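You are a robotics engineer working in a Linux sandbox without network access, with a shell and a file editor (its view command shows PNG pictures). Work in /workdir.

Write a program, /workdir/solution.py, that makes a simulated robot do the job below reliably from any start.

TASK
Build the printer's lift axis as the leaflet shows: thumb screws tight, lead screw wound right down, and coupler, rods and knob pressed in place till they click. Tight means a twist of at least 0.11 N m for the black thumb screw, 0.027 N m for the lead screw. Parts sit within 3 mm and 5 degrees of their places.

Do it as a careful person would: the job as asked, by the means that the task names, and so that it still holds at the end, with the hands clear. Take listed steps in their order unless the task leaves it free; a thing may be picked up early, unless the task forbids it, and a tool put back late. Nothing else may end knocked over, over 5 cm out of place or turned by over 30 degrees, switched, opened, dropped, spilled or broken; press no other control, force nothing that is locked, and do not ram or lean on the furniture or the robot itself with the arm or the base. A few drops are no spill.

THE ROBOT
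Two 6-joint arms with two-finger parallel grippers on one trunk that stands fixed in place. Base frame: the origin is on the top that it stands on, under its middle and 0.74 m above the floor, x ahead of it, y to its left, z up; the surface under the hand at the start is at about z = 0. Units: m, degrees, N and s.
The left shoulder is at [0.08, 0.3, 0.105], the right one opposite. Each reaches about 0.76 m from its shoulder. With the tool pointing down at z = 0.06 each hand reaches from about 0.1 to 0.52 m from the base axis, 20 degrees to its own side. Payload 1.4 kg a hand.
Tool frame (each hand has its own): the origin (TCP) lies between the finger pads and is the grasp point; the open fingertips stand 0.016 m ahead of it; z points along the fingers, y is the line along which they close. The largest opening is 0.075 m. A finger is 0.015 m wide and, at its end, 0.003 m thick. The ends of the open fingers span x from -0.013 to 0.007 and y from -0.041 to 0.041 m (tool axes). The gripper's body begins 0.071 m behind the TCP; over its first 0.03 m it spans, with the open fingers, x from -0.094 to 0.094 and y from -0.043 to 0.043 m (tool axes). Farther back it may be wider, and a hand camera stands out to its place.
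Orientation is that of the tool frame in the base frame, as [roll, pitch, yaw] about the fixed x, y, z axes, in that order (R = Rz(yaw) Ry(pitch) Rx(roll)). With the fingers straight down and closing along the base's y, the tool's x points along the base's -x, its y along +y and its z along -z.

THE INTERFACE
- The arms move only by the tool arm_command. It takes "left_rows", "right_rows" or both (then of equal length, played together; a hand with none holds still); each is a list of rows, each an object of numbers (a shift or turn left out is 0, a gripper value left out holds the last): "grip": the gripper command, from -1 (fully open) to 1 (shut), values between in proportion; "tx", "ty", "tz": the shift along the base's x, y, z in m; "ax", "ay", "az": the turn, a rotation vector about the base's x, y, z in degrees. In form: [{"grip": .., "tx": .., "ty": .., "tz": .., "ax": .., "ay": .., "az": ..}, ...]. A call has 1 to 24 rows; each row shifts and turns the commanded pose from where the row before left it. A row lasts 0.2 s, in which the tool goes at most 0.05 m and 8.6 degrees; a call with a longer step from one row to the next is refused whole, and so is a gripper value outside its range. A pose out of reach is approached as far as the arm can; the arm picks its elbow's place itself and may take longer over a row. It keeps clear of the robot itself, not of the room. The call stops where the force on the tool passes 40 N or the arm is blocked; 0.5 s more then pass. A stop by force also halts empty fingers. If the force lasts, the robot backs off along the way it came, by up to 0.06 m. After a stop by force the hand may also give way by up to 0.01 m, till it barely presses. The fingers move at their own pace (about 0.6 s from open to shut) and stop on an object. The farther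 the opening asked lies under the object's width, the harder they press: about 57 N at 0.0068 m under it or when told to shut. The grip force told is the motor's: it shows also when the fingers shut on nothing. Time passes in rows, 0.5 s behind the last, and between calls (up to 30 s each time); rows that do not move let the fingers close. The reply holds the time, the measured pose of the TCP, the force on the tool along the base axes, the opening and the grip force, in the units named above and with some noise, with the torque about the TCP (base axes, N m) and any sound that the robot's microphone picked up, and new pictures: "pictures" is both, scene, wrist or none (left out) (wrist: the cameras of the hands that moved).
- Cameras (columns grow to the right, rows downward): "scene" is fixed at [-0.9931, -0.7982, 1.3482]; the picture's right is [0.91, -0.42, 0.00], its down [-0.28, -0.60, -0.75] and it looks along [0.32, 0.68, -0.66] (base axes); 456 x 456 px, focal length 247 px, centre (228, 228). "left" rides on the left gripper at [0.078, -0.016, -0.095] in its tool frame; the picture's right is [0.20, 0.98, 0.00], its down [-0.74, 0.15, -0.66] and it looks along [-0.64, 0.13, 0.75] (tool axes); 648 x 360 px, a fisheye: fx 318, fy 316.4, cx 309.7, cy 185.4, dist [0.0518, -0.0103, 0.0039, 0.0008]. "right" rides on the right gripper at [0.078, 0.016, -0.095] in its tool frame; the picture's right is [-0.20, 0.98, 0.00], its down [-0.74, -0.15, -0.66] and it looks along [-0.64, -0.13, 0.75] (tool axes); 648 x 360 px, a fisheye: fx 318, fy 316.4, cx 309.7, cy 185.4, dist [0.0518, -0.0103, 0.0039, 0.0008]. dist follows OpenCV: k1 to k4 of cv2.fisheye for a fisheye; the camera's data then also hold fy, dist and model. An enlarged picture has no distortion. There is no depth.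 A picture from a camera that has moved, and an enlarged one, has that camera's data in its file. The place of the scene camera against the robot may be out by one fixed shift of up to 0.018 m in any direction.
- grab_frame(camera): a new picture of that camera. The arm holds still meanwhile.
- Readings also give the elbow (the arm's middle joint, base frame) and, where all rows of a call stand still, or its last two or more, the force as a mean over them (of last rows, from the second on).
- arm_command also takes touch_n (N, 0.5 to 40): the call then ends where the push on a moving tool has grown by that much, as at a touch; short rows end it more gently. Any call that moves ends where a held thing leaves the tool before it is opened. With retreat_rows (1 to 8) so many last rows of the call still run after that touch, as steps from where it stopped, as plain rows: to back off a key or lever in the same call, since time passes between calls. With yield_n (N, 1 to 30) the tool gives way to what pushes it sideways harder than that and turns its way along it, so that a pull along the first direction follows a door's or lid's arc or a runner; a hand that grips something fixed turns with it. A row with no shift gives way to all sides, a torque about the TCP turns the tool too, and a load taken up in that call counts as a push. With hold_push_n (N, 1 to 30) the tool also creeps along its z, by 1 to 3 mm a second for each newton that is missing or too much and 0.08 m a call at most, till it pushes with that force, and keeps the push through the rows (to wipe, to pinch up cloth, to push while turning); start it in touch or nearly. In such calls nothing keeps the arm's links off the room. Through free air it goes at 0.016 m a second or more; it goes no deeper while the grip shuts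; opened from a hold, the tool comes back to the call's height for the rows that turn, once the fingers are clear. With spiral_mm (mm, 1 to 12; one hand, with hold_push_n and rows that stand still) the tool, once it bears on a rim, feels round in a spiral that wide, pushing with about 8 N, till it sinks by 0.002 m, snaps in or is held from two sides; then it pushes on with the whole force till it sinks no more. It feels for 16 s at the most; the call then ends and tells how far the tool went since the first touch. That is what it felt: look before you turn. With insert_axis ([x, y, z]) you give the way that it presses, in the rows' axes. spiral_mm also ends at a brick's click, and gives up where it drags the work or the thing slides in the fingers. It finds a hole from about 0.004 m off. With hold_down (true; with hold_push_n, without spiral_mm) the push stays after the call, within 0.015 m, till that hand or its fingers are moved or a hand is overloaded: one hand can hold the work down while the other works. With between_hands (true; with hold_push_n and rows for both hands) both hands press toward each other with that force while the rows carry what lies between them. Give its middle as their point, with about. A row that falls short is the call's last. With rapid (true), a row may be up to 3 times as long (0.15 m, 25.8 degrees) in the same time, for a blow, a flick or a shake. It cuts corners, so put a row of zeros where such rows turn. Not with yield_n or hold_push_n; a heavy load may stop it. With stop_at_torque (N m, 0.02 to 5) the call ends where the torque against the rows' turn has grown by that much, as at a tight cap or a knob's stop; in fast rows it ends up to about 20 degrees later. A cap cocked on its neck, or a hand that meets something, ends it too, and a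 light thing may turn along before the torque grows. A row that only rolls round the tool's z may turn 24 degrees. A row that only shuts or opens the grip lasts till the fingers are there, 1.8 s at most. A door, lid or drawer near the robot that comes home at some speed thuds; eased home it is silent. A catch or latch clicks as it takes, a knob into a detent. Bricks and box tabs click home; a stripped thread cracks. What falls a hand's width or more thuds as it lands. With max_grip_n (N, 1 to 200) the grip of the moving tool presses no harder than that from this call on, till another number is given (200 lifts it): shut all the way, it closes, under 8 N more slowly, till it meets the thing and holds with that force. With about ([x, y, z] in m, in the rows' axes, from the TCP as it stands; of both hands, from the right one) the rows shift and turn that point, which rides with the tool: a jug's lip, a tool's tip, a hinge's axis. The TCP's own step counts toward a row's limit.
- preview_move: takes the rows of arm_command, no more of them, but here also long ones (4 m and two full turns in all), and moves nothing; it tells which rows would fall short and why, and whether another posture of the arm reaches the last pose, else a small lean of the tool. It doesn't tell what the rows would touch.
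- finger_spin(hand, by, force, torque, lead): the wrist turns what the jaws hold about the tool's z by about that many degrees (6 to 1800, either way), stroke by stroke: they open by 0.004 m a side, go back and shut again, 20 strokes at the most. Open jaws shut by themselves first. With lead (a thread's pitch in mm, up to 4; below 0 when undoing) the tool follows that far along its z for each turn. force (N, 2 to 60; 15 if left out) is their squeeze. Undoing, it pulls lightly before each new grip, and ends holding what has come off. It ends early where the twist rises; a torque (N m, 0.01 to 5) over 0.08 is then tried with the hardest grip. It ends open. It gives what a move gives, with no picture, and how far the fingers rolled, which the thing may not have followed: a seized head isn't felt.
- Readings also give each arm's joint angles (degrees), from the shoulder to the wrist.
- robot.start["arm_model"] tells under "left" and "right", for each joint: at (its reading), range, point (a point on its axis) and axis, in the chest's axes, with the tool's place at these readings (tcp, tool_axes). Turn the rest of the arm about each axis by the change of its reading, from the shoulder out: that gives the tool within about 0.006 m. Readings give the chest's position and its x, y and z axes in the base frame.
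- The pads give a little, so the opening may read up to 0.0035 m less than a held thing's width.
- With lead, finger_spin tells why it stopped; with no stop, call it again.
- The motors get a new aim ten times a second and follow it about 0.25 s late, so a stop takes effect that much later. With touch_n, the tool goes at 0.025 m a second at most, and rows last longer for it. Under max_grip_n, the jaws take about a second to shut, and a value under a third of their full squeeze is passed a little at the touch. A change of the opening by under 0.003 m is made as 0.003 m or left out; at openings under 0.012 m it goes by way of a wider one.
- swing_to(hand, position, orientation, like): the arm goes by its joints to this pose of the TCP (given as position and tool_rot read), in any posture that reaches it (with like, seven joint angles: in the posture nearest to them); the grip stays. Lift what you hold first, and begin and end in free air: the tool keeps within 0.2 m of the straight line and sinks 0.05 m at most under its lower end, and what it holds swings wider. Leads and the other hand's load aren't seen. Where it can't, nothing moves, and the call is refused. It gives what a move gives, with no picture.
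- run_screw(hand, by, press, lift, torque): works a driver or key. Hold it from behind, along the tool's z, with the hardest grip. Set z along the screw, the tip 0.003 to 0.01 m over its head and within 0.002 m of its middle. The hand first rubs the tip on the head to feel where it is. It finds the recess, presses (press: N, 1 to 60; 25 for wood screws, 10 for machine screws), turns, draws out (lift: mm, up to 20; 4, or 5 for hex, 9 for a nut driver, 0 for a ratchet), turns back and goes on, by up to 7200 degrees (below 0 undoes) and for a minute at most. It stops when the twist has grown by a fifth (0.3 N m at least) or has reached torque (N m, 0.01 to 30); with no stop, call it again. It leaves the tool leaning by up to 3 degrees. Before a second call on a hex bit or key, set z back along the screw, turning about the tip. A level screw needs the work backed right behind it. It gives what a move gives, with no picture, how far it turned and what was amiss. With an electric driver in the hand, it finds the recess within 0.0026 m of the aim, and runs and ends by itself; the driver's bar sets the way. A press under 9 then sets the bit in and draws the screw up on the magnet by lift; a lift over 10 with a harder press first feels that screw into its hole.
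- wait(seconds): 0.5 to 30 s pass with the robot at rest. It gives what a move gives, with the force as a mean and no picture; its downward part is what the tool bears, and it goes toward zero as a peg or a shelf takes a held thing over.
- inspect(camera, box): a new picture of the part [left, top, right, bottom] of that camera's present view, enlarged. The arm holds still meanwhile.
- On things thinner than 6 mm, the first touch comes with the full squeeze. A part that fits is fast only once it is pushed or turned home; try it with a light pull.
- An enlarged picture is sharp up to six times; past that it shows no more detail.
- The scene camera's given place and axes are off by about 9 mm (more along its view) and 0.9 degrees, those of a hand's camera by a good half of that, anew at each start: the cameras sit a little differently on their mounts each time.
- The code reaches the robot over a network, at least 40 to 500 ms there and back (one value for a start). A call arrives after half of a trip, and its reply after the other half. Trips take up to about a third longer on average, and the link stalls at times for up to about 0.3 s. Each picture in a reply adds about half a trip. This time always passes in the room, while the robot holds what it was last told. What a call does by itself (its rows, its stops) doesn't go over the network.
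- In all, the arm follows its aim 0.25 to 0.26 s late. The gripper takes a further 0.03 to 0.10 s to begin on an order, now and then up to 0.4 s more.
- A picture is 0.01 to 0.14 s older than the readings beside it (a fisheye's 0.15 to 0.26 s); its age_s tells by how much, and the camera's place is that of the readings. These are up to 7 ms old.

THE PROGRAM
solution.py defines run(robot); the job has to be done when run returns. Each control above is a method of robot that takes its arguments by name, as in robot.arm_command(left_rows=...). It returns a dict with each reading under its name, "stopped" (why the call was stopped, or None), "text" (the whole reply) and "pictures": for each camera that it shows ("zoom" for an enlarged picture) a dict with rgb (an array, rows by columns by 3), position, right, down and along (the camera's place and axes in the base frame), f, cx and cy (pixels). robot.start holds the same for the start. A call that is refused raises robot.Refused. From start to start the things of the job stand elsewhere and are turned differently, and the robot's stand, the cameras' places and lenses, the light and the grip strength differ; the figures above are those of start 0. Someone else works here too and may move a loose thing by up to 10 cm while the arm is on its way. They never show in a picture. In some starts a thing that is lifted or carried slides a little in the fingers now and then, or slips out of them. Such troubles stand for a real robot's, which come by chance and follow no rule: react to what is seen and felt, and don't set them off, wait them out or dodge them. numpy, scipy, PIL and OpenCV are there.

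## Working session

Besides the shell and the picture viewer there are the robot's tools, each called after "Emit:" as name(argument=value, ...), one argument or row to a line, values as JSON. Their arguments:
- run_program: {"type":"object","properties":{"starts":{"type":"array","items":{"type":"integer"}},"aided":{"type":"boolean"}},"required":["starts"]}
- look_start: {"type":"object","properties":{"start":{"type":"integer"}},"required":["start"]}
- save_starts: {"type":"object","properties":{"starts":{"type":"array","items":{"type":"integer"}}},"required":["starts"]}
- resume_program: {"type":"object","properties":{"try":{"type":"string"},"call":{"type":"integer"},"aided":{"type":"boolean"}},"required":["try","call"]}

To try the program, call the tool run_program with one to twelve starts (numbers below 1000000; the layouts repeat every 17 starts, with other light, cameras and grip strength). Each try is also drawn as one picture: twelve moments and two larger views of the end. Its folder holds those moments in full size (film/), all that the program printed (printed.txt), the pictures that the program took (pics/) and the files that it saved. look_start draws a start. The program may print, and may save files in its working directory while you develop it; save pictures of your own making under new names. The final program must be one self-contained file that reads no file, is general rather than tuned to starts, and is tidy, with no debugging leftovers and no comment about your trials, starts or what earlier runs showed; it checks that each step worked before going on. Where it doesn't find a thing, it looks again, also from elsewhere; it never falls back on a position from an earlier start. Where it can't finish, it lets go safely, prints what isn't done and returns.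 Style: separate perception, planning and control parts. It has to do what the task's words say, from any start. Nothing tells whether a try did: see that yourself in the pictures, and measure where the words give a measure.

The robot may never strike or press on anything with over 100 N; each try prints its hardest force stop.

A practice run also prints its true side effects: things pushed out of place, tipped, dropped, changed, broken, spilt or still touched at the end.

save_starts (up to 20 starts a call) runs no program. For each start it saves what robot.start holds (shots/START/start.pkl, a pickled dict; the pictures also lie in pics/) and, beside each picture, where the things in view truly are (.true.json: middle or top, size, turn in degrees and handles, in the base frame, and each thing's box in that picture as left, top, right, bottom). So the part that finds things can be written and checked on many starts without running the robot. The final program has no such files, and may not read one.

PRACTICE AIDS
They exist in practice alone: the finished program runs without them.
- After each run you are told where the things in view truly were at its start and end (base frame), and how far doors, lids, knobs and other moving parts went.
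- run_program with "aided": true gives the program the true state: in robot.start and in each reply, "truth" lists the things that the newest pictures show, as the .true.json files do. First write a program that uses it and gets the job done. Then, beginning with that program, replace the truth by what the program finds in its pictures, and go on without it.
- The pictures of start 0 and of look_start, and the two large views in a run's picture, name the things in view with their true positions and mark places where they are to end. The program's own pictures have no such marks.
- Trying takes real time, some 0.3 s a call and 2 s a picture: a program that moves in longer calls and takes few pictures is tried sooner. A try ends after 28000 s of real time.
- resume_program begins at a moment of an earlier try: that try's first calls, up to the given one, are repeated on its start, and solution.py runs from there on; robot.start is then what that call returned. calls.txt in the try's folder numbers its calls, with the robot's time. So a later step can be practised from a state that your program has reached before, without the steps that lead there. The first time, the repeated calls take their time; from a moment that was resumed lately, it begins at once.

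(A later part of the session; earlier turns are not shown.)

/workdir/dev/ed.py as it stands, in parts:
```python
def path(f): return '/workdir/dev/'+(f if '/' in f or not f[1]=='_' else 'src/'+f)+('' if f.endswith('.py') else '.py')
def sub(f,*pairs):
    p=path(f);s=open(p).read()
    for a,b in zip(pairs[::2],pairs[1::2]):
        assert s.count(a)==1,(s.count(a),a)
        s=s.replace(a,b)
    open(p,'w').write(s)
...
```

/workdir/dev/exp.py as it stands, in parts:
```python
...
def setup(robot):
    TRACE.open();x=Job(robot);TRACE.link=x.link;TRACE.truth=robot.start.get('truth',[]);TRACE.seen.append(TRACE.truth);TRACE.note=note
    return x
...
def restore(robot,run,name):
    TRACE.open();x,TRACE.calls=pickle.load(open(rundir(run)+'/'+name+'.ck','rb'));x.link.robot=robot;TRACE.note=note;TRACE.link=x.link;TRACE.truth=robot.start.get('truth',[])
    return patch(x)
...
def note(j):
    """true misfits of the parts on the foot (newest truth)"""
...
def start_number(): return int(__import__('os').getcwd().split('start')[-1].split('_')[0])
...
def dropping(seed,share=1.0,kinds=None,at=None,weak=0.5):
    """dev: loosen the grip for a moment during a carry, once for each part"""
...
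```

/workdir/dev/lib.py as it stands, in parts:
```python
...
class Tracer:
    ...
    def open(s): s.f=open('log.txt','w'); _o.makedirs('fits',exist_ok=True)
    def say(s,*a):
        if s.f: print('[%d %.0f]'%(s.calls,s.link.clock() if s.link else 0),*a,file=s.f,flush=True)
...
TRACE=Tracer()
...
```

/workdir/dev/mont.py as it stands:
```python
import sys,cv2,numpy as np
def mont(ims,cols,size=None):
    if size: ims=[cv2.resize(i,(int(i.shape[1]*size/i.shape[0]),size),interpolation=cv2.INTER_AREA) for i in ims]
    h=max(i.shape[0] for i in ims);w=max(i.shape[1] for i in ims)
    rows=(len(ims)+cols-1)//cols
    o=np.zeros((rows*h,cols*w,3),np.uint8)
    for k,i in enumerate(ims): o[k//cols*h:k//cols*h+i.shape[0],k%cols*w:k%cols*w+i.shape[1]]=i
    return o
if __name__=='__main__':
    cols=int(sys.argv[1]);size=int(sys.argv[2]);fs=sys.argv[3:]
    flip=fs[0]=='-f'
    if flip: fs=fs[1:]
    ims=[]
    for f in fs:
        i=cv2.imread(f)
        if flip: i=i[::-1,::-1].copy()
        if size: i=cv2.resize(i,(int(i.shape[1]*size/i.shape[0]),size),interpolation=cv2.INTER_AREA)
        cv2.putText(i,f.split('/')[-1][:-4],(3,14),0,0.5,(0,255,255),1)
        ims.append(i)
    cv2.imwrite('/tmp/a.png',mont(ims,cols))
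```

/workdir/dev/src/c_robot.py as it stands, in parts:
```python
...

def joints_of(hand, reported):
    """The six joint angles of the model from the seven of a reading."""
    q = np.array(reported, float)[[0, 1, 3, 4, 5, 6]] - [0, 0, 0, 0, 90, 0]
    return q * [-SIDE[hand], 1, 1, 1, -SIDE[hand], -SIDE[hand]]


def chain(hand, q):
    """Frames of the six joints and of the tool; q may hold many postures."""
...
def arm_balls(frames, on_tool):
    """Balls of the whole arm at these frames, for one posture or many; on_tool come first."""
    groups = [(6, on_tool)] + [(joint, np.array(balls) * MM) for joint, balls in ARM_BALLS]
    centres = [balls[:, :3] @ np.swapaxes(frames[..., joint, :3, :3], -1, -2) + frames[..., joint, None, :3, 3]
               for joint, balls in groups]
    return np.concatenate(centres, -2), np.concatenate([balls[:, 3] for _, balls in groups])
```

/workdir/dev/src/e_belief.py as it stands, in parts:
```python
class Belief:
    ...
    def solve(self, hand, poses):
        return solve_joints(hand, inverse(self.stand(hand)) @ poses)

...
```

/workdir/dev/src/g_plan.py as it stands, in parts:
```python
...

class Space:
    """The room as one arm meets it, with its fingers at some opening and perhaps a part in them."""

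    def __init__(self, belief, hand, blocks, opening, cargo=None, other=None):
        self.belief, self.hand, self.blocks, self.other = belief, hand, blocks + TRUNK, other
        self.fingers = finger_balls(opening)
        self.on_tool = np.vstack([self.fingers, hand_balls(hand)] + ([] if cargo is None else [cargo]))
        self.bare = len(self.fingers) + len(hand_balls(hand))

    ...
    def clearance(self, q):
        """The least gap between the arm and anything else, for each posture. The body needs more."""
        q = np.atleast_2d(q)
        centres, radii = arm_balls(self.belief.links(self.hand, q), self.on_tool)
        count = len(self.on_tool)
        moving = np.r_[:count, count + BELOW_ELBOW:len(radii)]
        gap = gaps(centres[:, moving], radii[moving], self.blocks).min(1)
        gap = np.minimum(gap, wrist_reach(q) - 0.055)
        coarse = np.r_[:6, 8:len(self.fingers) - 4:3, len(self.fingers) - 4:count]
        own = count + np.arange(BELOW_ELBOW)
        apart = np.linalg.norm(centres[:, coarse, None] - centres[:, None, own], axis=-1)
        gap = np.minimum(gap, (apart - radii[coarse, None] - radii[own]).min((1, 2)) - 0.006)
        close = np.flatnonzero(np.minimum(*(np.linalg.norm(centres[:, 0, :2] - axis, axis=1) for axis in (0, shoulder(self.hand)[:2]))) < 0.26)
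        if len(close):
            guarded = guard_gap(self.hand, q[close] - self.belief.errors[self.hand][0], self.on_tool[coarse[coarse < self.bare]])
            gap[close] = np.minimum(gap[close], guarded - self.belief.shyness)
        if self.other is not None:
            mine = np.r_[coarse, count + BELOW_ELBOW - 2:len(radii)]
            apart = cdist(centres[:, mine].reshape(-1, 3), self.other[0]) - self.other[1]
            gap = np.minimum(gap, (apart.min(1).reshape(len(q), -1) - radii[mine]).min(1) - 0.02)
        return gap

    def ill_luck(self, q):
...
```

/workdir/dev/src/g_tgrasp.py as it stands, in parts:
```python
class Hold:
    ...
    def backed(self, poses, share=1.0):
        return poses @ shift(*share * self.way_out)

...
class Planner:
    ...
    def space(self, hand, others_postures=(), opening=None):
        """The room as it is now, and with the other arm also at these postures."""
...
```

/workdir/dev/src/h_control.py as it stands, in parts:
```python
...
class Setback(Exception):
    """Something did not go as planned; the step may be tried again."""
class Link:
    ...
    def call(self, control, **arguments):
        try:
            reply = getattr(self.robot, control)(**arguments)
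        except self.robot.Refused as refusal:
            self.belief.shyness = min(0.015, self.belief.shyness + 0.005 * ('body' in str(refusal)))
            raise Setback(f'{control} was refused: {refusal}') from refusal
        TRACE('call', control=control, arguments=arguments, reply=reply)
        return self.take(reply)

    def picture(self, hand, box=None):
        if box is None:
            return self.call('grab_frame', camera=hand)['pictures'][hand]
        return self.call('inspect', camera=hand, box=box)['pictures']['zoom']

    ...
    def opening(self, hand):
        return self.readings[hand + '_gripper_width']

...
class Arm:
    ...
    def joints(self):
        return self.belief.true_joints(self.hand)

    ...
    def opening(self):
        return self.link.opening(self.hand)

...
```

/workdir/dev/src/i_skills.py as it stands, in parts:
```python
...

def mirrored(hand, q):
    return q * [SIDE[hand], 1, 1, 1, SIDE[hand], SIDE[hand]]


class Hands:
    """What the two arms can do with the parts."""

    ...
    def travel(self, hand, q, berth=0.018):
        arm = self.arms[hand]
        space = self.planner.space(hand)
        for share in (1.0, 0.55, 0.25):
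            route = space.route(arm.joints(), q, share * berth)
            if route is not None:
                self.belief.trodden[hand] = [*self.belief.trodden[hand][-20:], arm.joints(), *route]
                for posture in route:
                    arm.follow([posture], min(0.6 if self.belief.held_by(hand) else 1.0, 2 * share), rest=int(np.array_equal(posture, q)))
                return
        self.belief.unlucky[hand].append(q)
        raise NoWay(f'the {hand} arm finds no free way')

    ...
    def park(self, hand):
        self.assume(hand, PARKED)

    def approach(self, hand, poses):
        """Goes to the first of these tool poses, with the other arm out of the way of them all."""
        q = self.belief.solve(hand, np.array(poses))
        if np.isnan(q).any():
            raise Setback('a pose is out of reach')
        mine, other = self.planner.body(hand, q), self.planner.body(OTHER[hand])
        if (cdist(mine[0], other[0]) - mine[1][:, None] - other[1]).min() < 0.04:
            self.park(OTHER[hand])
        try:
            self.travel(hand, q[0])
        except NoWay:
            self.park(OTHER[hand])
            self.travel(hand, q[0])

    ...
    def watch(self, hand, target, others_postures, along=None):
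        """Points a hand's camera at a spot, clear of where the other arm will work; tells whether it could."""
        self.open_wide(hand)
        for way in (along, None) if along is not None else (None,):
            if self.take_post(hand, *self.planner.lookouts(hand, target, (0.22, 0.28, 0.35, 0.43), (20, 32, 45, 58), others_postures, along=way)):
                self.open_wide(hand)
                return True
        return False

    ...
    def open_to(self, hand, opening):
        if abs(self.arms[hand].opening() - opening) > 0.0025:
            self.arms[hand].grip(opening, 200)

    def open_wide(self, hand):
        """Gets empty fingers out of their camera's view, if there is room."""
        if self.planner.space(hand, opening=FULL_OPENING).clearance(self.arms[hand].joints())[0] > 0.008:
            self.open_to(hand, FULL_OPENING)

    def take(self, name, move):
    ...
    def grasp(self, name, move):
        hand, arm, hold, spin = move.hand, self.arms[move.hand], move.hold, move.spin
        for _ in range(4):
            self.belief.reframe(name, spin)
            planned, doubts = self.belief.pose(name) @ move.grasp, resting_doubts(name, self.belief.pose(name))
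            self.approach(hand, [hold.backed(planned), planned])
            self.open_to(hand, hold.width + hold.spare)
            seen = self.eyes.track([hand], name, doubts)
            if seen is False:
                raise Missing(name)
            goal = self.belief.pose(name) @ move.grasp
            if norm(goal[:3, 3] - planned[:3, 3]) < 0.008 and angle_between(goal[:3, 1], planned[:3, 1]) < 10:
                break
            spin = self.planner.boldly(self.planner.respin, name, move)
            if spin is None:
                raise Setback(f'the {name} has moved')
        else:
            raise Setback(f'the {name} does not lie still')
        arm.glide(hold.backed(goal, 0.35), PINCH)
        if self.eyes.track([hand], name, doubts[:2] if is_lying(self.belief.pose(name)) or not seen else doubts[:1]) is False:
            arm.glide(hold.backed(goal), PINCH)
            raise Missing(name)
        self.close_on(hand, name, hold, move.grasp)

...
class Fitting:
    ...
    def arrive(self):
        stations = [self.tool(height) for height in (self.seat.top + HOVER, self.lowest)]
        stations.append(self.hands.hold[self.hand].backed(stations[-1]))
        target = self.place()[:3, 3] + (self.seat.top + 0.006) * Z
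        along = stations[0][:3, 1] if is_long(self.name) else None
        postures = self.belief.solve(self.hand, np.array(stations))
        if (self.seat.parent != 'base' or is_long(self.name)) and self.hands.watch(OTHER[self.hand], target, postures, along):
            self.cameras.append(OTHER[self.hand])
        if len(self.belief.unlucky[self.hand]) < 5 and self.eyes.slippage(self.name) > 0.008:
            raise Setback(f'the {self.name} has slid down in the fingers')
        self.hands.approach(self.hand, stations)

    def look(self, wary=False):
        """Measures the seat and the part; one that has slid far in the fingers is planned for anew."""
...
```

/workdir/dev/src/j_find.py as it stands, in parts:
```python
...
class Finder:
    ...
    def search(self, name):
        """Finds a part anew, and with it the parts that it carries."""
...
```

```bash
cd /workdir/dev; cat ed.py; cat > e1.py <<'E'
from ed import *
sub('i_skills','''def mirrored(hand, q):
    return q * [SIDE[hand], 1, 1, 1, SIDE[hand], SIDE[hand]]


''','',
'''        space = self.planner.space(hand)
        for share in (1.0, 0.55, 0.25):
''','''        space = self.planner.space(hand)
        for share in (1.0, 0.55, 0.25) if space.clearance(q)[0] > -0.005 else ():
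''',
'''    def approach(self, hand, poses):
        """Goes to the first of these tool poses, with the other arm out of the way of them all."""
        q = self.belief.solve(hand, np.array(poses))
        if np.isnan(q).any():
            raise Setback('a pose is out of reach')
''','''    def approach(self, hand, poses, opening=None):
        """Goes to the first of these tool poses, with the other arm out of the way of them all and empty fingers at some opening."""
        q = self.belief.solve(hand, np.array(poses))
        if np.isnan(q).any():
            raise Setback('a pose is out of reach')
        if opening:
            self.open_if_free(hand, opening)
''',
'''            self.park(OTHER[hand])
            self.travel(hand, q[0])

''','''            self.park(OTHER[hand])
            self.travel(hand, q[0])
        if opening:
            self.open_to(hand, opening)

''',
'''    def open_wide(self, hand):
        """Gets empty fingers out of their camera's view, if there is room."""
        if self.planner.space(hand, opening=FULL_OPENING).clearance(self.arms[hand].joints())[0] > 0.008:
            self.open_to(hand, FULL_OPENING)
''','''    def open_if_free(self, hand, opening=FULL_OPENING):
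        """Sets empty fingers to an opening if there is room; wide open they are out of their camera's view."""
        if self.planner.space(hand, opening=opening).clearance(self.arms[hand].joints())[0] > 0.008:
            self.open_to(hand, opening)
''',
'''            self.approach(hand, [hold.backed(planned), planned])
            self.open_to(hand, hold.width + hold.spare)
''','''            self.approach(hand, [hold.backed(planned), planned], hold.width + hold.spare)
''',
'''        self.hands.approach(self.hand, stations)
        self.hands.open_to(self.hand, self.opening)
''','''        self.hands.approach(self.hand, stations, self.opening)
''')
sub('c_robot','''def joints_of(''','''def mirrored(hand, q):
    """A hand's joint angles from those of the left one."""
    return q * [SIDE[hand], 1, 1, 1, SIDE[hand], SIDE[hand]]


def joints_of(''')
sub('g_plan','''class Space:''','''@functools.cache
def parked_shoulder(hand):
    """Balls of an arm that stay in the other's way also when it is parked."""
    centres, radii = arm_balls(chain(hand, mirrored(hand, PARKED)), np.zeros((0, 4)))
    return centres[:5], radii[:5] - 0.004


class Space:''',
'''        self.belief, self.hand, self.blocks, self.other = belief, hand, blocks + TRUNK, other
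''','''        self.belief, self.hand, self.blocks, self.other = belief, hand, blocks + TRUNK, other or parked_shoulder(OTHER[hand])
''',
'''        if self.other is not None:
            mine = np.r_[coarse, count + BELOW_ELBOW - 2:len(radii)]
            apart = cdist(centres[:, mine].reshape(-1, 3), self.other[0]) - self.other[1]
            gap = np.minimum(gap, (apart.min(1).reshape(len(q), -1) - radii[mine]).min(1) - 0.02)
        return gap
''','''        mine = np.r_[coarse, count + BELOW_ELBOW - 2:len(radii)]
        apart = cdist(centres[:, mine].reshape(-1, 3), self.other[0]) - self.other[1]
        return np.minimum(gap, (apart.min(1).reshape(len(q), -1) - radii[mine]).min(1) - 0.02 - self.belief.shyness)
''')
sub('h_control','''            self.belief.shyness = min(0.015, self.belief.shyness + 0.005 * ('body' in str(refusal)))
            raise Setback(f'{control} was refused: {refusal}') from refusal
''','''            self.heed(str(refusal))
            raise Setback(f'{control} was refused: {refusal}') from refusal
        self.heed(reply['text'])
''','''    def picture(self''','''    def heed(self, text):
        """Keeps farther from the robot itself once its guard has stepped in."""
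        self.belief.shyness = min(0.012, self.belief.shyness + 0.003 * ("robot's body" in text or 'other arm' in text))

    def picture(self''')
E
python3 e1.py; sed -i 's/open_wide/open_if_free/g' src/*.py; head -30 src/a_geometry.py; grep -h "refused" ../runs/*/log.txt | cut -c1-250 | sed 's/^\[[0-9 ]*\]//' | cut -c1-200| sort | uniq -c | sort -rn | head -5
```

```text
def path(f): return '/workdir/dev/'+(f if '/' in f or not f[1]=='_' else 'src/'+f)+('' if f.endswith('.py') else '.py')
def sub(f,*pairs):
    p=path(f);s=open(p).read()
    for a,b in zip(pairs[::2],pairs[1::2]):
        assert s.count(a)==1,(s.count(a),a)
        s=s.replace(a,b)
    open(p,'w').write(s)
def cut(f,a,b,new):
    p=path(f);s=open(p).read()
    assert s.count(a)==1,(s.count(a),a)
    i=s.index(a);j=s.index(b,i+1) if b else len(s);open(p,'w').write(s[:i]+new+s[j:])
"""Builds the printer's lift axis with two arms, guided by the wrist cameras.

Parts of the program: geometry, models of the parts and the robot, perception,
planning, control, and the steps of the leaflet. Lengths are in m, angles in degrees.
"""
import copy
import itertools

import cv2
import numpy as np
from scipy.ndimage import distance_transform_edt, map_coordinates
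from scipy.sparse.csgraph import dijkstra
from scipy.spatial import ConvexHull
from scipy.spatial.distance import cdist
from scipy.spatial.transform import Rotation

# ======================================================================================
# Geometry
# ======================================================================================

MM = 0.001
X, Y, Z = np.eye(3)


def unit(v):
    v = np.asarray(v, float)
    return v / np.maximum(np.linalg.norm(v, axis=-1, keepdims=True), 1e-12)


def norm(v):
     10  MISHAP Setback swing_to was refused: it found no way there; nothing moved ['recover', 'find_aim', 'call']
      1 lib.Setback: arm_command was refused: row 2 steps farther than a row can; nothing moved
      1  MISHAP Setback swing_to was refused: it found no way there; nothing moved ['survey', 'rise', 'glide', 'follow', 'send', 'find_aim', 'call']
      1     raise Setback(f'{control} was refused: {refusal}') from refusal
```

```bash
cd /workdir/dev; cat src/j_find.py
```

```text
# The parts that lie loose on the table, the larger ones first, and where the stand has a hole to fit each of the others.
LOOSE = ('stand', 'carriage', 'top block', 'strap', 'motor', 'knob', 'coupler', 'bushing 1', 'bushing 2', 'sleeve 1', 'sleeve 2')
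RACKED = {'rod 1': seat_at(84, 0, 5), 'rod 2': seat_at(42, 0, 5), 'lead screw': seat_at(0, 0, 5),
          'screw 1': seat_at(-42, 0, 9.8), 'screw 2': seat_at(-84, 0, 9.8)}
LOOSE_IN_HOLE = spread([0.4, 0.4, 0.6], [1.3, 1.3, 0.01])
SEATED_DOUBTS = [spread(0.01, 0.01), spread([1.5, 1.5, 8], [3, 3, 4])]


class Finder:
    """Finds the parts: roughly in wide pictures from several places, then exactly in a close one."""

    def __init__(self, hands):
        self.hands, self.belief, self.eyes, self.planner = hands, hands.belief, hands.eyes, hands.planner
        self.sightings, self.glances = {hand: [] for hand in HANDS}, []
        self.disturbed, self.table_ends = set(), (-np.inf, np.inf)

    def survey(self):
        """Learns the arms' errors, the places of all parts, and what else stands on the table."""
        for hand in HANDS:
            self.hands.rise(hand)
        shots = self.look_round()
        if 'foot' not in self.belief.local:
            shots += self.look_round(-12)
        if 'foot' not in self.belief.local:
            raise Setback('the foot is not to be seen')
        for hand in HANDS:
            self.calibrate(hand, 4)
        table = TableMap(self.belief, shots, known=['foot'])
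        for name in LOOSE:
            for pose in self.candidates(table, name)[:1]:
                self.belief.put(name, 'base', pose, spread(5, 5))
        tall = [Block(self.belief.pose(name), (0.11, 0.022, 0.18)) for name in self.belief.parts() if name == 'stand']
        self.planner.clutter = [Clutter(TableMap(self.belief, shots, known=self.belief.parts())), *tall]
        for hand in HANDS:
            self.calibrate(hand, 8)
        table = TableMap(self.belief, shots, known=['foot'])
        self.table_ends = table.ends()
        for name in sorted(set(LOOSE) & set(self.belief.parts()), key=lambda name: -self.belief.pose(name)[1, 3]):
            self.find_among(name, self.candidates(table, name, self.belief.pose(name)[:3, 3]))
        self.empty_stand()
        for again in (False, True):
            if again and not set(SEATS) <= set(self.belief.local):
                shots = self.look_round()
                table = TableMap(self.belief, shots, known=['foot'])
            for name in SEATS:
                if name not in self.belief.local:
                    self.find_among(name, self.candidates(table, name))
        self.planner.clutter = [Clutter(TableMap(self.belief, shots, known=self.belief.parts()))]
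        self.thin_clutter(self.glances)
        TRACE('survey', shots=shots)

    def thin_clutter(self, shots):
        """Drops what has left its place since it was mapped."""
        if shots:
            self.planner.clutter[0].thin(TableMap(self.belief, shots, known=self.belief.parts()))

    def look_over(self, spot):
        """Wide pictures of the table round a spot, from three places."""
        tried = []
        hands = (self.view_of(spot, tried, (0.28, 0.33, 0.4), (50, 62, 74)) for _ in range(3))
        return [self.eyes.shot(hand) for hand in hands if hand]

    def look_round(self, turned=0):
        """Wide pictures of the whole table from high above it."""
        shots = []
        for hand in HANDS[::-1]:
            self.hands.park(OTHER[hand])
            if not self.sightings[hand]:
                self.eyes.measure_fingers(hand)
            for posture in SURVEY_POSTURES:
                self.hands.assume(hand, posture + [turned, 0, 0, 0, 0, 0])
                shots.append(self.eyes.shot(hand))
                if len(self.sightings[hand]) < 8:
                    self.sight_foot(hand, shots[-1].view)
        return shots

    def sight_foot(self, hand, view=None):
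        if self.sightings[hand]:
            seen = self.eyes.measure(hand, 'foot', least_support=0.55)
        else:
            seen = self.eyes.spot_foot(hand, view or self.eyes.wide(hand))
        if seen:
            self.sightings[hand].append(self.belief.true_joints(hand))

    def calibrate(self, hand, count):
        """Looks at the foot from postures unlike those so far, till it has been seen so often."""
        target, tried = apply(self.belief.pose('foot'), 0.02 * Z), list(self.sightings[hand])
        while len(self.sightings[hand]) < count and len(tried) < count + 6:
            self.hands.park(OTHER[hand])
            q, cost = self.planner.lookouts(hand, target, (0.2, 0.26, 0.32, 0.39, 0.46), (40, 52, 64, 76), berth=0.0295)
            if not self.hands.take_post(hand, q, cost - (cdist(q, tried).min(1) / 25 if tried else 0)):
                break
            tried.append(self.belief.true_joints(hand))
            self.sight_foot(hand)

    def rests(self, name):
        """The ways a part may lie: one with flat sides lies as it was laid out till it has gone missing."""
        return resting_poses(name)[:1 if symmetry_of(name) and name not in self.disturbed else None]

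    def candidates(self, table, name, near=None, least_merit=0.22):
        """Poses at which the map suggests a part and nothing else is known; parts lie near their kit's foot or stand."""
        racked = name in RACKED and 'stand' in self.belief.local
        if near is None:
            near = (self.belief.pose('stand') @ RACKED[name] if racked else self.belief.pose('foot'))[:3, 3]
        blocks, found = TRUNK + self.belief.blocks(name), []
        for merit, pose in table.candidates(name, self.rests(name), least_merit):
            heart = apply(pose, heart_of(name))
            room = min(block.distance(np.array([[*heart[:2], block.pose[2, 3]]]))[0] for block in blocks)
            if room > 0.004 and self.table_ends[0] < heart[1] < self.table_ends[1]:
                found.append(((1.5 if racked else 0.5) * norm(heart - near) - merit, pose))
        return [pose for _, pose in sorted(found, key=lambda candidate: candidate[0])]

    def find_among(self, name, poses):
        """Looks closely at the likeliest of some poses, each from up to two places; true when the part is found."""
        for pose in poses[:3]:
            heart, tried = apply(pose, heart_of(name)), []
            for _ in range(2):
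                self.belief.put(name, 'base', pose, spread(5, 5))
                hand = self.view_of(heart, tried, (0.17, 0.21, 0.26, 0.32) if reach_of(name) < 0.1 else (0.28, 0.34))
                if hand and (self.recognise(hand, name, pose) or self.glance(hand, name, heart)):
                    return True
        self.belief.forget(name)
        return False

    def recognise(self, hand, name, pose):
        """Makes sure of a part that is thought to lie at about this pose in a camera's view."""
        yaw = yaw_of(pose) if symmetry_of(name) and lean_of(pose) < 1 else 0.0
        self.belief.put(name, 'base', on_table(*apply(pose, heart_of(name))[:2], yaw), spread([5, 5, 0.3], 0.05))
        before = self.belief.snapshot()
        if self.eyes.identify(hand, name, self.rests(name), 0.72 if kind_of(name) == 'screw' else 0.55):
            if not (name == 'coupler' or is_long(name)) or self.tell_ends(name):
                return True
        else:
            self.belief.go_back(before)
        self.belief.forget(name)
        return False

    def glance(self, hand, name, near):
        """Looks round a spot for a part that has rolled or been pushed away from it."""
        self.glances = [*self.glances[-5:], self.eyes.shot(hand)]
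        table = TableMap(self.belief, self.glances[-1:], known=self.belief.parts())
        poses = [pose for pose in self.candidates(table, name, near, 0.4) if 0.008 < norm(apply(pose, heart_of(name)) - near) < 0.2]
        return any(self.recognise(hand, name, pose) for pose in poses[:2])

    def tell_ends(self, name):
        """Tells a part's ends apart by its bores, band or thread; true once that is done."""
        tried = []
        for _ in range(3):
            pose = self.belief.pose(name)
            views = ((0.22, 0.27, 0.33), (42, 54, 66)) if is_long(name) else ((0.15, 0.19, 0.24, 0.3), (22, 32, 42, 54, 70), pose[:3, 2])
            hand = self.view_of(apply(pose, heart_of(name)), tried, *views)
            if hand and self.eyes.track([hand], name, resting_doubts(name, pose)):
                as_thought = self.eyes.ends_as_thought(hand, name)
                if as_thought is False:
                    self.belief.reframe(name, end_for_end(name))
                if as_thought is not None:
                    return True
        return False

    def view_of(self, target, tried, distances, elevations=(42, 54, 66), along=None):
        """Points the handier camera at a spot from a place not yet tried; gives its hand."""
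        for hand in sorted(HANDS, key=lambda hand: norm(target - shoulder(hand))):
            self.hands.park(OTHER[hand])
            q, cost = self.planner.lookouts(hand, target, distances, elevations, tried=tried, along=along)
            if self.hands.take_post(hand, q, cost):
                tried.append(self.belief.pose(camera_of(hand))[:3, 3])
                return hand
        return None

    def empty_stand(self):
        """Finds which parts stand in the stand's holes."""
        if 'stand' not in self.belief.local:
            return
        tried, unsure = [], list(RACKED)
        for _ in range(3):
            hand = self.view_of(apply(self.belief.pose('stand'), 0.1 * Z), tried, (0.28, 0.33, 0.38), (26, 34, 42),
                                self.belief.pose('stand')[:3, 1])
            stand = hand and self.belief.relative(camera_of(hand), 'stand')[0]
            view = hand and self.eyes.close(hand, apply(stand, list(itertools.product((-0.115, 0.115), (-0.025, 0.025), (0, 0.18)))))
            if not view or not self.eyes.measure(hand, 'stand', view):
                continue
            if len(unsure) == len(RACKED):
                self.eyes.orient_stand(hand, view, [RACKED['rod 1'], RACKED['rod 2']])
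            for name in list(unsure):
                self.belief.put(name, 'stand', RACKED[name], LOOSE_IN_HOLE)
                seen = self.eyes.measure(hand, name, view)
                if not seen:
                    self.belief.forget(name)
                if seen or seen is False and kind_of(name) == 'screw':
                    unsure.remove(name)
            if not unsure:
                break

    def sight(self, name, doubts=None):
        """Looks at a part where it should be, from up to three places; gives the hand that saw it, or None."""
        tried, denied = [], 0
        distances = (0.17, 0.21, 0.26, 0.32) if reach_of(name) < 0.08 else (0.26, 0.32, 0.38)
        while len(tried) < 3 and denied < 2:
            pose = self.belief.pose(name)
            hand = self.view_of(apply(pose, heart_of(name)), tried, distances, (22, 34, 46, 58))
            if not hand:
                break
            if self.belief.parent[name] != 'base':
                self.eyes.track([hand], self.belief.parent[name], resting_doubts('foot', np.eye(4)))
            seen = self.eyes.track([hand], name, doubts or resting_doubts(name, pose))
            if seen:
                return hand
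            denied += seen is False
        return None

    def gauge(self, name, cameras):
        """Measures how high the lead screw stands by the end of its thread; true once that is done."""
        tried = []
        for attempt in range(4):
            if attempt:
                cameras = [self.view_of(apply(self.belief.pose(name), THREAD_END * Z), tried, (0.18, 0.23, 0.29), (12, 22, 34))]
            for hand in filter(None, cameras):
                rise = self.eyes.thread_rise(hand, name) if self.eyes.measure(hand, name) else None
                if rise is not None:
                    self.belief.reframe(name, shift(z=rise))
                    return True
        return False

    def refind(self, name):
        """Finds a part that was missed: where it was, with what it stands in, or elsewhere."""
        parent = self.belief.parent.get(name)
        if parent in ('foot', 'stand') and not self.sight(parent):
            self.search(parent)
        fell = parent == 'base' and apply(self.belief.pose(name), corners_of(shape_of(name)))[:, 2].min() > 0.008
        if not parent or fell or not self.sight(name, SEATED_DOUBTS if parent == 'foot' else None):
            self.search(name)

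    def search(self, name):
        """Finds a part anew, and with it the parts that it carries."""
        self.disturbed.add(name)
        if name not in self.belief.local:
            return self.scour(name, None, 0.065)
        last = self.belief.pose(name)
        riders = {rider: self.belief.local[rider] for rider in self.belief.parts() if self.belief.parent[rider] == name}
        tallest = max([0.065] + [apply(pose, top_of(rider))[2] for rider, pose in riders.items()])
        for part in (name, *riders):
            self.belief.forget(part)
        try:
            self.scour(name, apply(last, heart_of(name)) * [1, 1, 0], tallest)
        finally:
            if name in ('foot', 'stand'):
                if name not in self.belief.local:
                    self.belief.put(name, 'base', last, resting_doubts(name, last)[1])
                self.belief.reframe(name, turn(Z, 180 * (self.belief.pose(name)[:3, 0] @ last[:3, 0] < 0)))
            for rider, pose in riders.items():
                self.belief.put(rider, name, pose, LOOSE_IN_HOLE)

    def scour(self, name, last, height):
        """Searches round the place where a part was last, then the whole table; the arms stay above its height."""
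        clutter = self.planner.clutter
        try:
            for everywhere in (False, False, True) if last is not None else (True,):
                keep_off = [] if last is None else [Block(shift(*last), (*[0.12 + reach_of(name)] * 2, height), True)]
                if everywhere:
                    self.planner.clutter = clutter + keep_off + [Block(shift(0.3, 0, 0), (1, 1, 0.065))]
                    shots = self.look_round()
                else:
                    self.planner.clutter = clutter + keep_off
                    shots = self.look_over(last)
                self.planner.clutter = clutter + keep_off * (height > 0.07)
                poses = self.candidates(TableMap(self.belief, shots, known=self.belief.parts()), name, last) if shots else []
                taken = lambda pose: clutter[0].distance(apply(pose, heart_of(name))[None] * [1, 1, 0])[0] <= 0
                if self.find_among(name, [pose for pose in poses if last is None or not taken(pose)]):
                    if last is None:
                        clutter[0].erase(blocks_of(name, self.belief.pose(name)), 0.02)
                    return
        finally:
            self.planner.clutter = clutter
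        raise Setback(f'the {name} is not to be found')
```

```bash
cd /workdir/dev; sed -i 's/^import copy$/import copy\nimport functools/' src/a_geometry.py; cat > rs.sh <<'E'
#!/bin/bash
# rs.sh RUN CK [hook code] : writes a resume script
cat > /workdir/solution.py <<EOF
import sys; sys.path.insert(0,'/workdir/dev')
from exp import *
import lib
@guarded
def run(robot):
    x=restore(robot,'$1','$2');${3:-pass}
    x.run();TRACE.say('END',note(x))
EOF
E
chmod +x rs.sh; ./rs.sh 052_start15 0913; cat hl.py; cat lg
```

```text
import sys,re,glob,ast
for r in sys.argv[1:]:
  for f in sorted(glob.glob('/workdir/runs/%s*/log.txt'%r)):
    if '_start' in r and not f.split('/')[-2]==r: continue
    print('==',f.split('/')[-2]);n=0
    for l in open(f):
        t=l.split(']')[0]+']'
        m=re.search(r'held name=(.*) merits=\[(.*?)\] changes=(.*)',l)
        if m:
            me=[float(v) for v in m.group(2).split()];ch=ast.literal_eval(m.group(3));i=max(range(len(me)),key=lambda i:me[i])
            print(t,' held',m.group(1),me[0],'->',me[i],ch[i])
        elif 'FAKE' in l: print(t,l.split('SLIDE')[1].strip())
        elif 'MISHAP' in l: print(t,'!!',l.split('MISHAP')[1].split("['")[0].strip()[:150], (l.split("['")[1][-45:].strip() if "['" in l else ''))
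        elif 'enter name' in l and 'attempt=0' not in l and ('attempt=1 push=0' in l or 'attempt=5 push=0' in l): print(t,l.split('enter')[1].strip()[:60])
        elif 'heard' in l and 'snap' not in l: print(t,l.strip()[-80:])
        elif 'END' in l or 'CRASH' in l: print(l.strip()[:150])
#!/bin/bash
# lg RUN [from-regex] : log without good fits
d=/workdir/runs/$1; [ -d $d ] || d=$(ls -d /workdir/runs/$1* | head -1)
awk -v r="${2:-.}" '$0~r{p=1} p' $d/log.txt | grep -vE "^ +[~^]+$|^Traceback|^  File .*(exp|solution).py" | awk '!/fit#/ || /BAD/' | cut -c1-${W:-230}
```

Emit:
resume_program(
  try="052_start15",
  call=913,
  aided=true,
)

```text
start 15: the program ran to its end; ended at 2522 s after 570 calls; force stops 0; side effects: none; picture: runs/054_start15/film.png
truly, at the start (base frame, m): axis foot middle [0.187, -0.082, 0.023], turned -114.0 degrees; lift motor middle [0.314, -0.128, 0.03], turned -39.0 degrees; motor strap middle [0.267, 0.126, 0.004], turned -77.0 degrees; brass bushing middle [0.397, -0.039, 0.012], turned -85.0 degrees; stop sleeve middle [0.388, 0.001, 0.03], turned -69.0 degrees; brass bushing middle [0.369, 0.148, 0.012], turned -170.0 degrees; lift carriage middle [0.158, -0.254, 0.01], turned -89.0 degrees; top block middle [0.292, 0.062, 0.009], turned 1.0 degrees; black thumb screw middle [0.333, -0.243, 0.009], turned 134.0 degrees; guide rod middle [0.412, -0.136, 0.09], turned 90.0 degrees; black thumb screw middle [0.383, -0.342, 0.009], turned 155.0 degrees; guide rod middle [0.412, -0.178, 0.09], turned 90.0 degrees; shaft coupler middle [0.244, 0.206, 0.01], turned -128.0 degrees; lead screw middle [0.412, -0.22, 0.073], turned 90.0 degrees; jog knob middle [0.395, 0.239, 0.009], turned -93.0 degrees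; filament drive wheel middle [0.38, 0.372, 0.009], turned 90.0 degrees
truly, at the end (base frame, m): axis foot middle [0.188, -0.08, 0.023], turned -117.0 degrees; lift motor middle [0.188, -0.08, 0.038], turned -27.0 degrees; motor strap middle [0.188, -0.08, 0.05], turned -117.0 degrees; stop sleeve middle [0.169, -0.117, 0.058], turned -124.0 degrees; brass bushing middle [0.169, -0.117, 0.101], turned -62.0 degrees; stop sleeve middle [0.207, -0.042, 0.058], turned -86.0 degrees; lift carriage middle [0.188, -0.079, 0.098], turned -117.0 degrees; top block middle [0.188, -0.079, 0.175], turned 63.0 degrees; black thumb screw middle [0.16, -0.065, 0.053], turned -159.0 degrees; guide rod middle [0.207, -0.042, 0.093], turned 62.0 degrees; black thumb screw middle [0.216, -0.094, 0.053], turned -54.0 degrees; guide rod middle [0.169, -0.117, 0.093], turned -118.0 degrees; shaft coupler middle [0.188, -0.08, 0.069], turned 126.0 degrees; lead screw middle [0.188, -0.079, 0.138], turned 122.0 degrees; jog knob middle [0.188, -0.079, 0.202], turned -151.0 degrees; leaflet middle [0.591, 0.6, 0.133], turned -90.0 degrees
The lift axis is built.
```

```bash
cd /workdir/dev; cat > build.py <<'E'
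"""concatenates src into ../solution.py (or argv[1]) without the TRACE lines; reports unused names"""
import glob,re,sys,ast,collections
s=''.join(open(f).read() for f in sorted(glob.glob('/workdir/dev/src/*.py')))
s='\n'.join(l for l in s.split('\n') if not l.lstrip().startswith('TRACE('))
assert 'TRACE' not in s
t=ast.parse(s);open(sys.argv[1] if len(sys.argv)>1 else '/workdir/solution.py','w').write(s)
defs=collections.Counter();uses=collections.Counter()
for n in ast.walk(t):
    if isinstance(n,(ast.FunctionDef,ast.ClassDef)): defs[n.name]+=1
    elif isinstance(n,ast.Name): (uses if isinstance(n.ctx,ast.Load) else defs)[n.id]+=1
    elif isinstance(n,ast.Attribute): (uses if isinstance(n.ctx,ast.Load) else defs)[n.attr]+=1
    elif isinstance(n,ast.alias): defs[n.asname or n.name]+=1
print('lines',s.count('\n'),'unused',[d for d in defs if not uses[d] and not d.startswith('_') and d!='run'])
for f in ast.walk(t):
    if isinstance(f,ast.FunctionDef):
        loads={n.id for n in ast.walk(f) if isinstance(n,ast.Name) and isinstance(n.ctx,ast.Load)}
        st={n.id for n in ast.walk(f) if isinstance(n,ast.Name) and isinstance(n.ctx,ast.Store)}|{a.arg for a in f.args.args}
        u=[v for v in st-loads if not v.startswith('_') and v!='self']
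        if u: print('unused local',f.name,u)
print('longest line',max(map(len,s.split('\n'))),'over 130:',sum(len(l)>130 for l in s.split('\n')))
E
python3 build.py /tmp/sol.py
cat > hl.py <<'E'
import sys,re,glob,ast
for r in sys.argv[1:]:
  for f in sorted(glob.glob('/workdir/runs/%s*/log.txt'%r)):
    if '_start' in r and not f.split('/')[-2]==r: continue
    print('==',f.split('/')[-2]);n=0;step=''
    for l in open(f):
        t=l.split(']')[0].split(' ')[0]+']'
        if ' STEP ' in l: step=l.split('STEP')[1].split('cpu')[0].strip()
        m=re.search(r'held name=(.*) merits=\[(.*?)\] changes=(.*)',l)
        if m:
            me=[float(v) for v in m.group(2).split()];ch=ast.literal_eval(m.group(3));i=max(range(len(me)),key=lambda i:me[i])
            if i: print(t,' held',m.group(1),me[0],'->',me[i],ch[i])
        elif 'FAKE' in l: print(t,l.split('FAKE')[1].strip())
        elif 'MISHAP' in l: print(t,'!!',step,':',l.split('MISHAP')[1].split("['")[0].replace('Setback ','').strip()[:110], (l.split("['")[1][-32:].replace("'",'').strip() if "['" in l else ''))
        elif 'enter name' in l and 'attempt=5 push=0' in l: print(t,l.split('enter')[1].strip()[:50])
        elif 'heard' in l and 'snap' not in l: print(t,l.strip()[-60:])
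        elif 'review' in l and 'name=' in l: print(t,l.split(']',1)[1].strip()[:150])
        elif 'END' in l or 'CRASH' in l: print(l.strip()[:120])
E
cat > harness.py <<'E'
import sys; sys.path.insert(0,'/workdir/dev')
from exp import *
@guarded
def run(robot):
    n=start_number()
    if n in (2,3,5,9): dropping(n,0.3,weak=0)
    x=setup(robot);x.run();TRACE.say('END',note(x))
E
cp harness.py ../solution.py
```

```text
lines 3419 unused ['upright', 'clock']
unused local best_twists ['places']
longest line 146 over 130: 26
```

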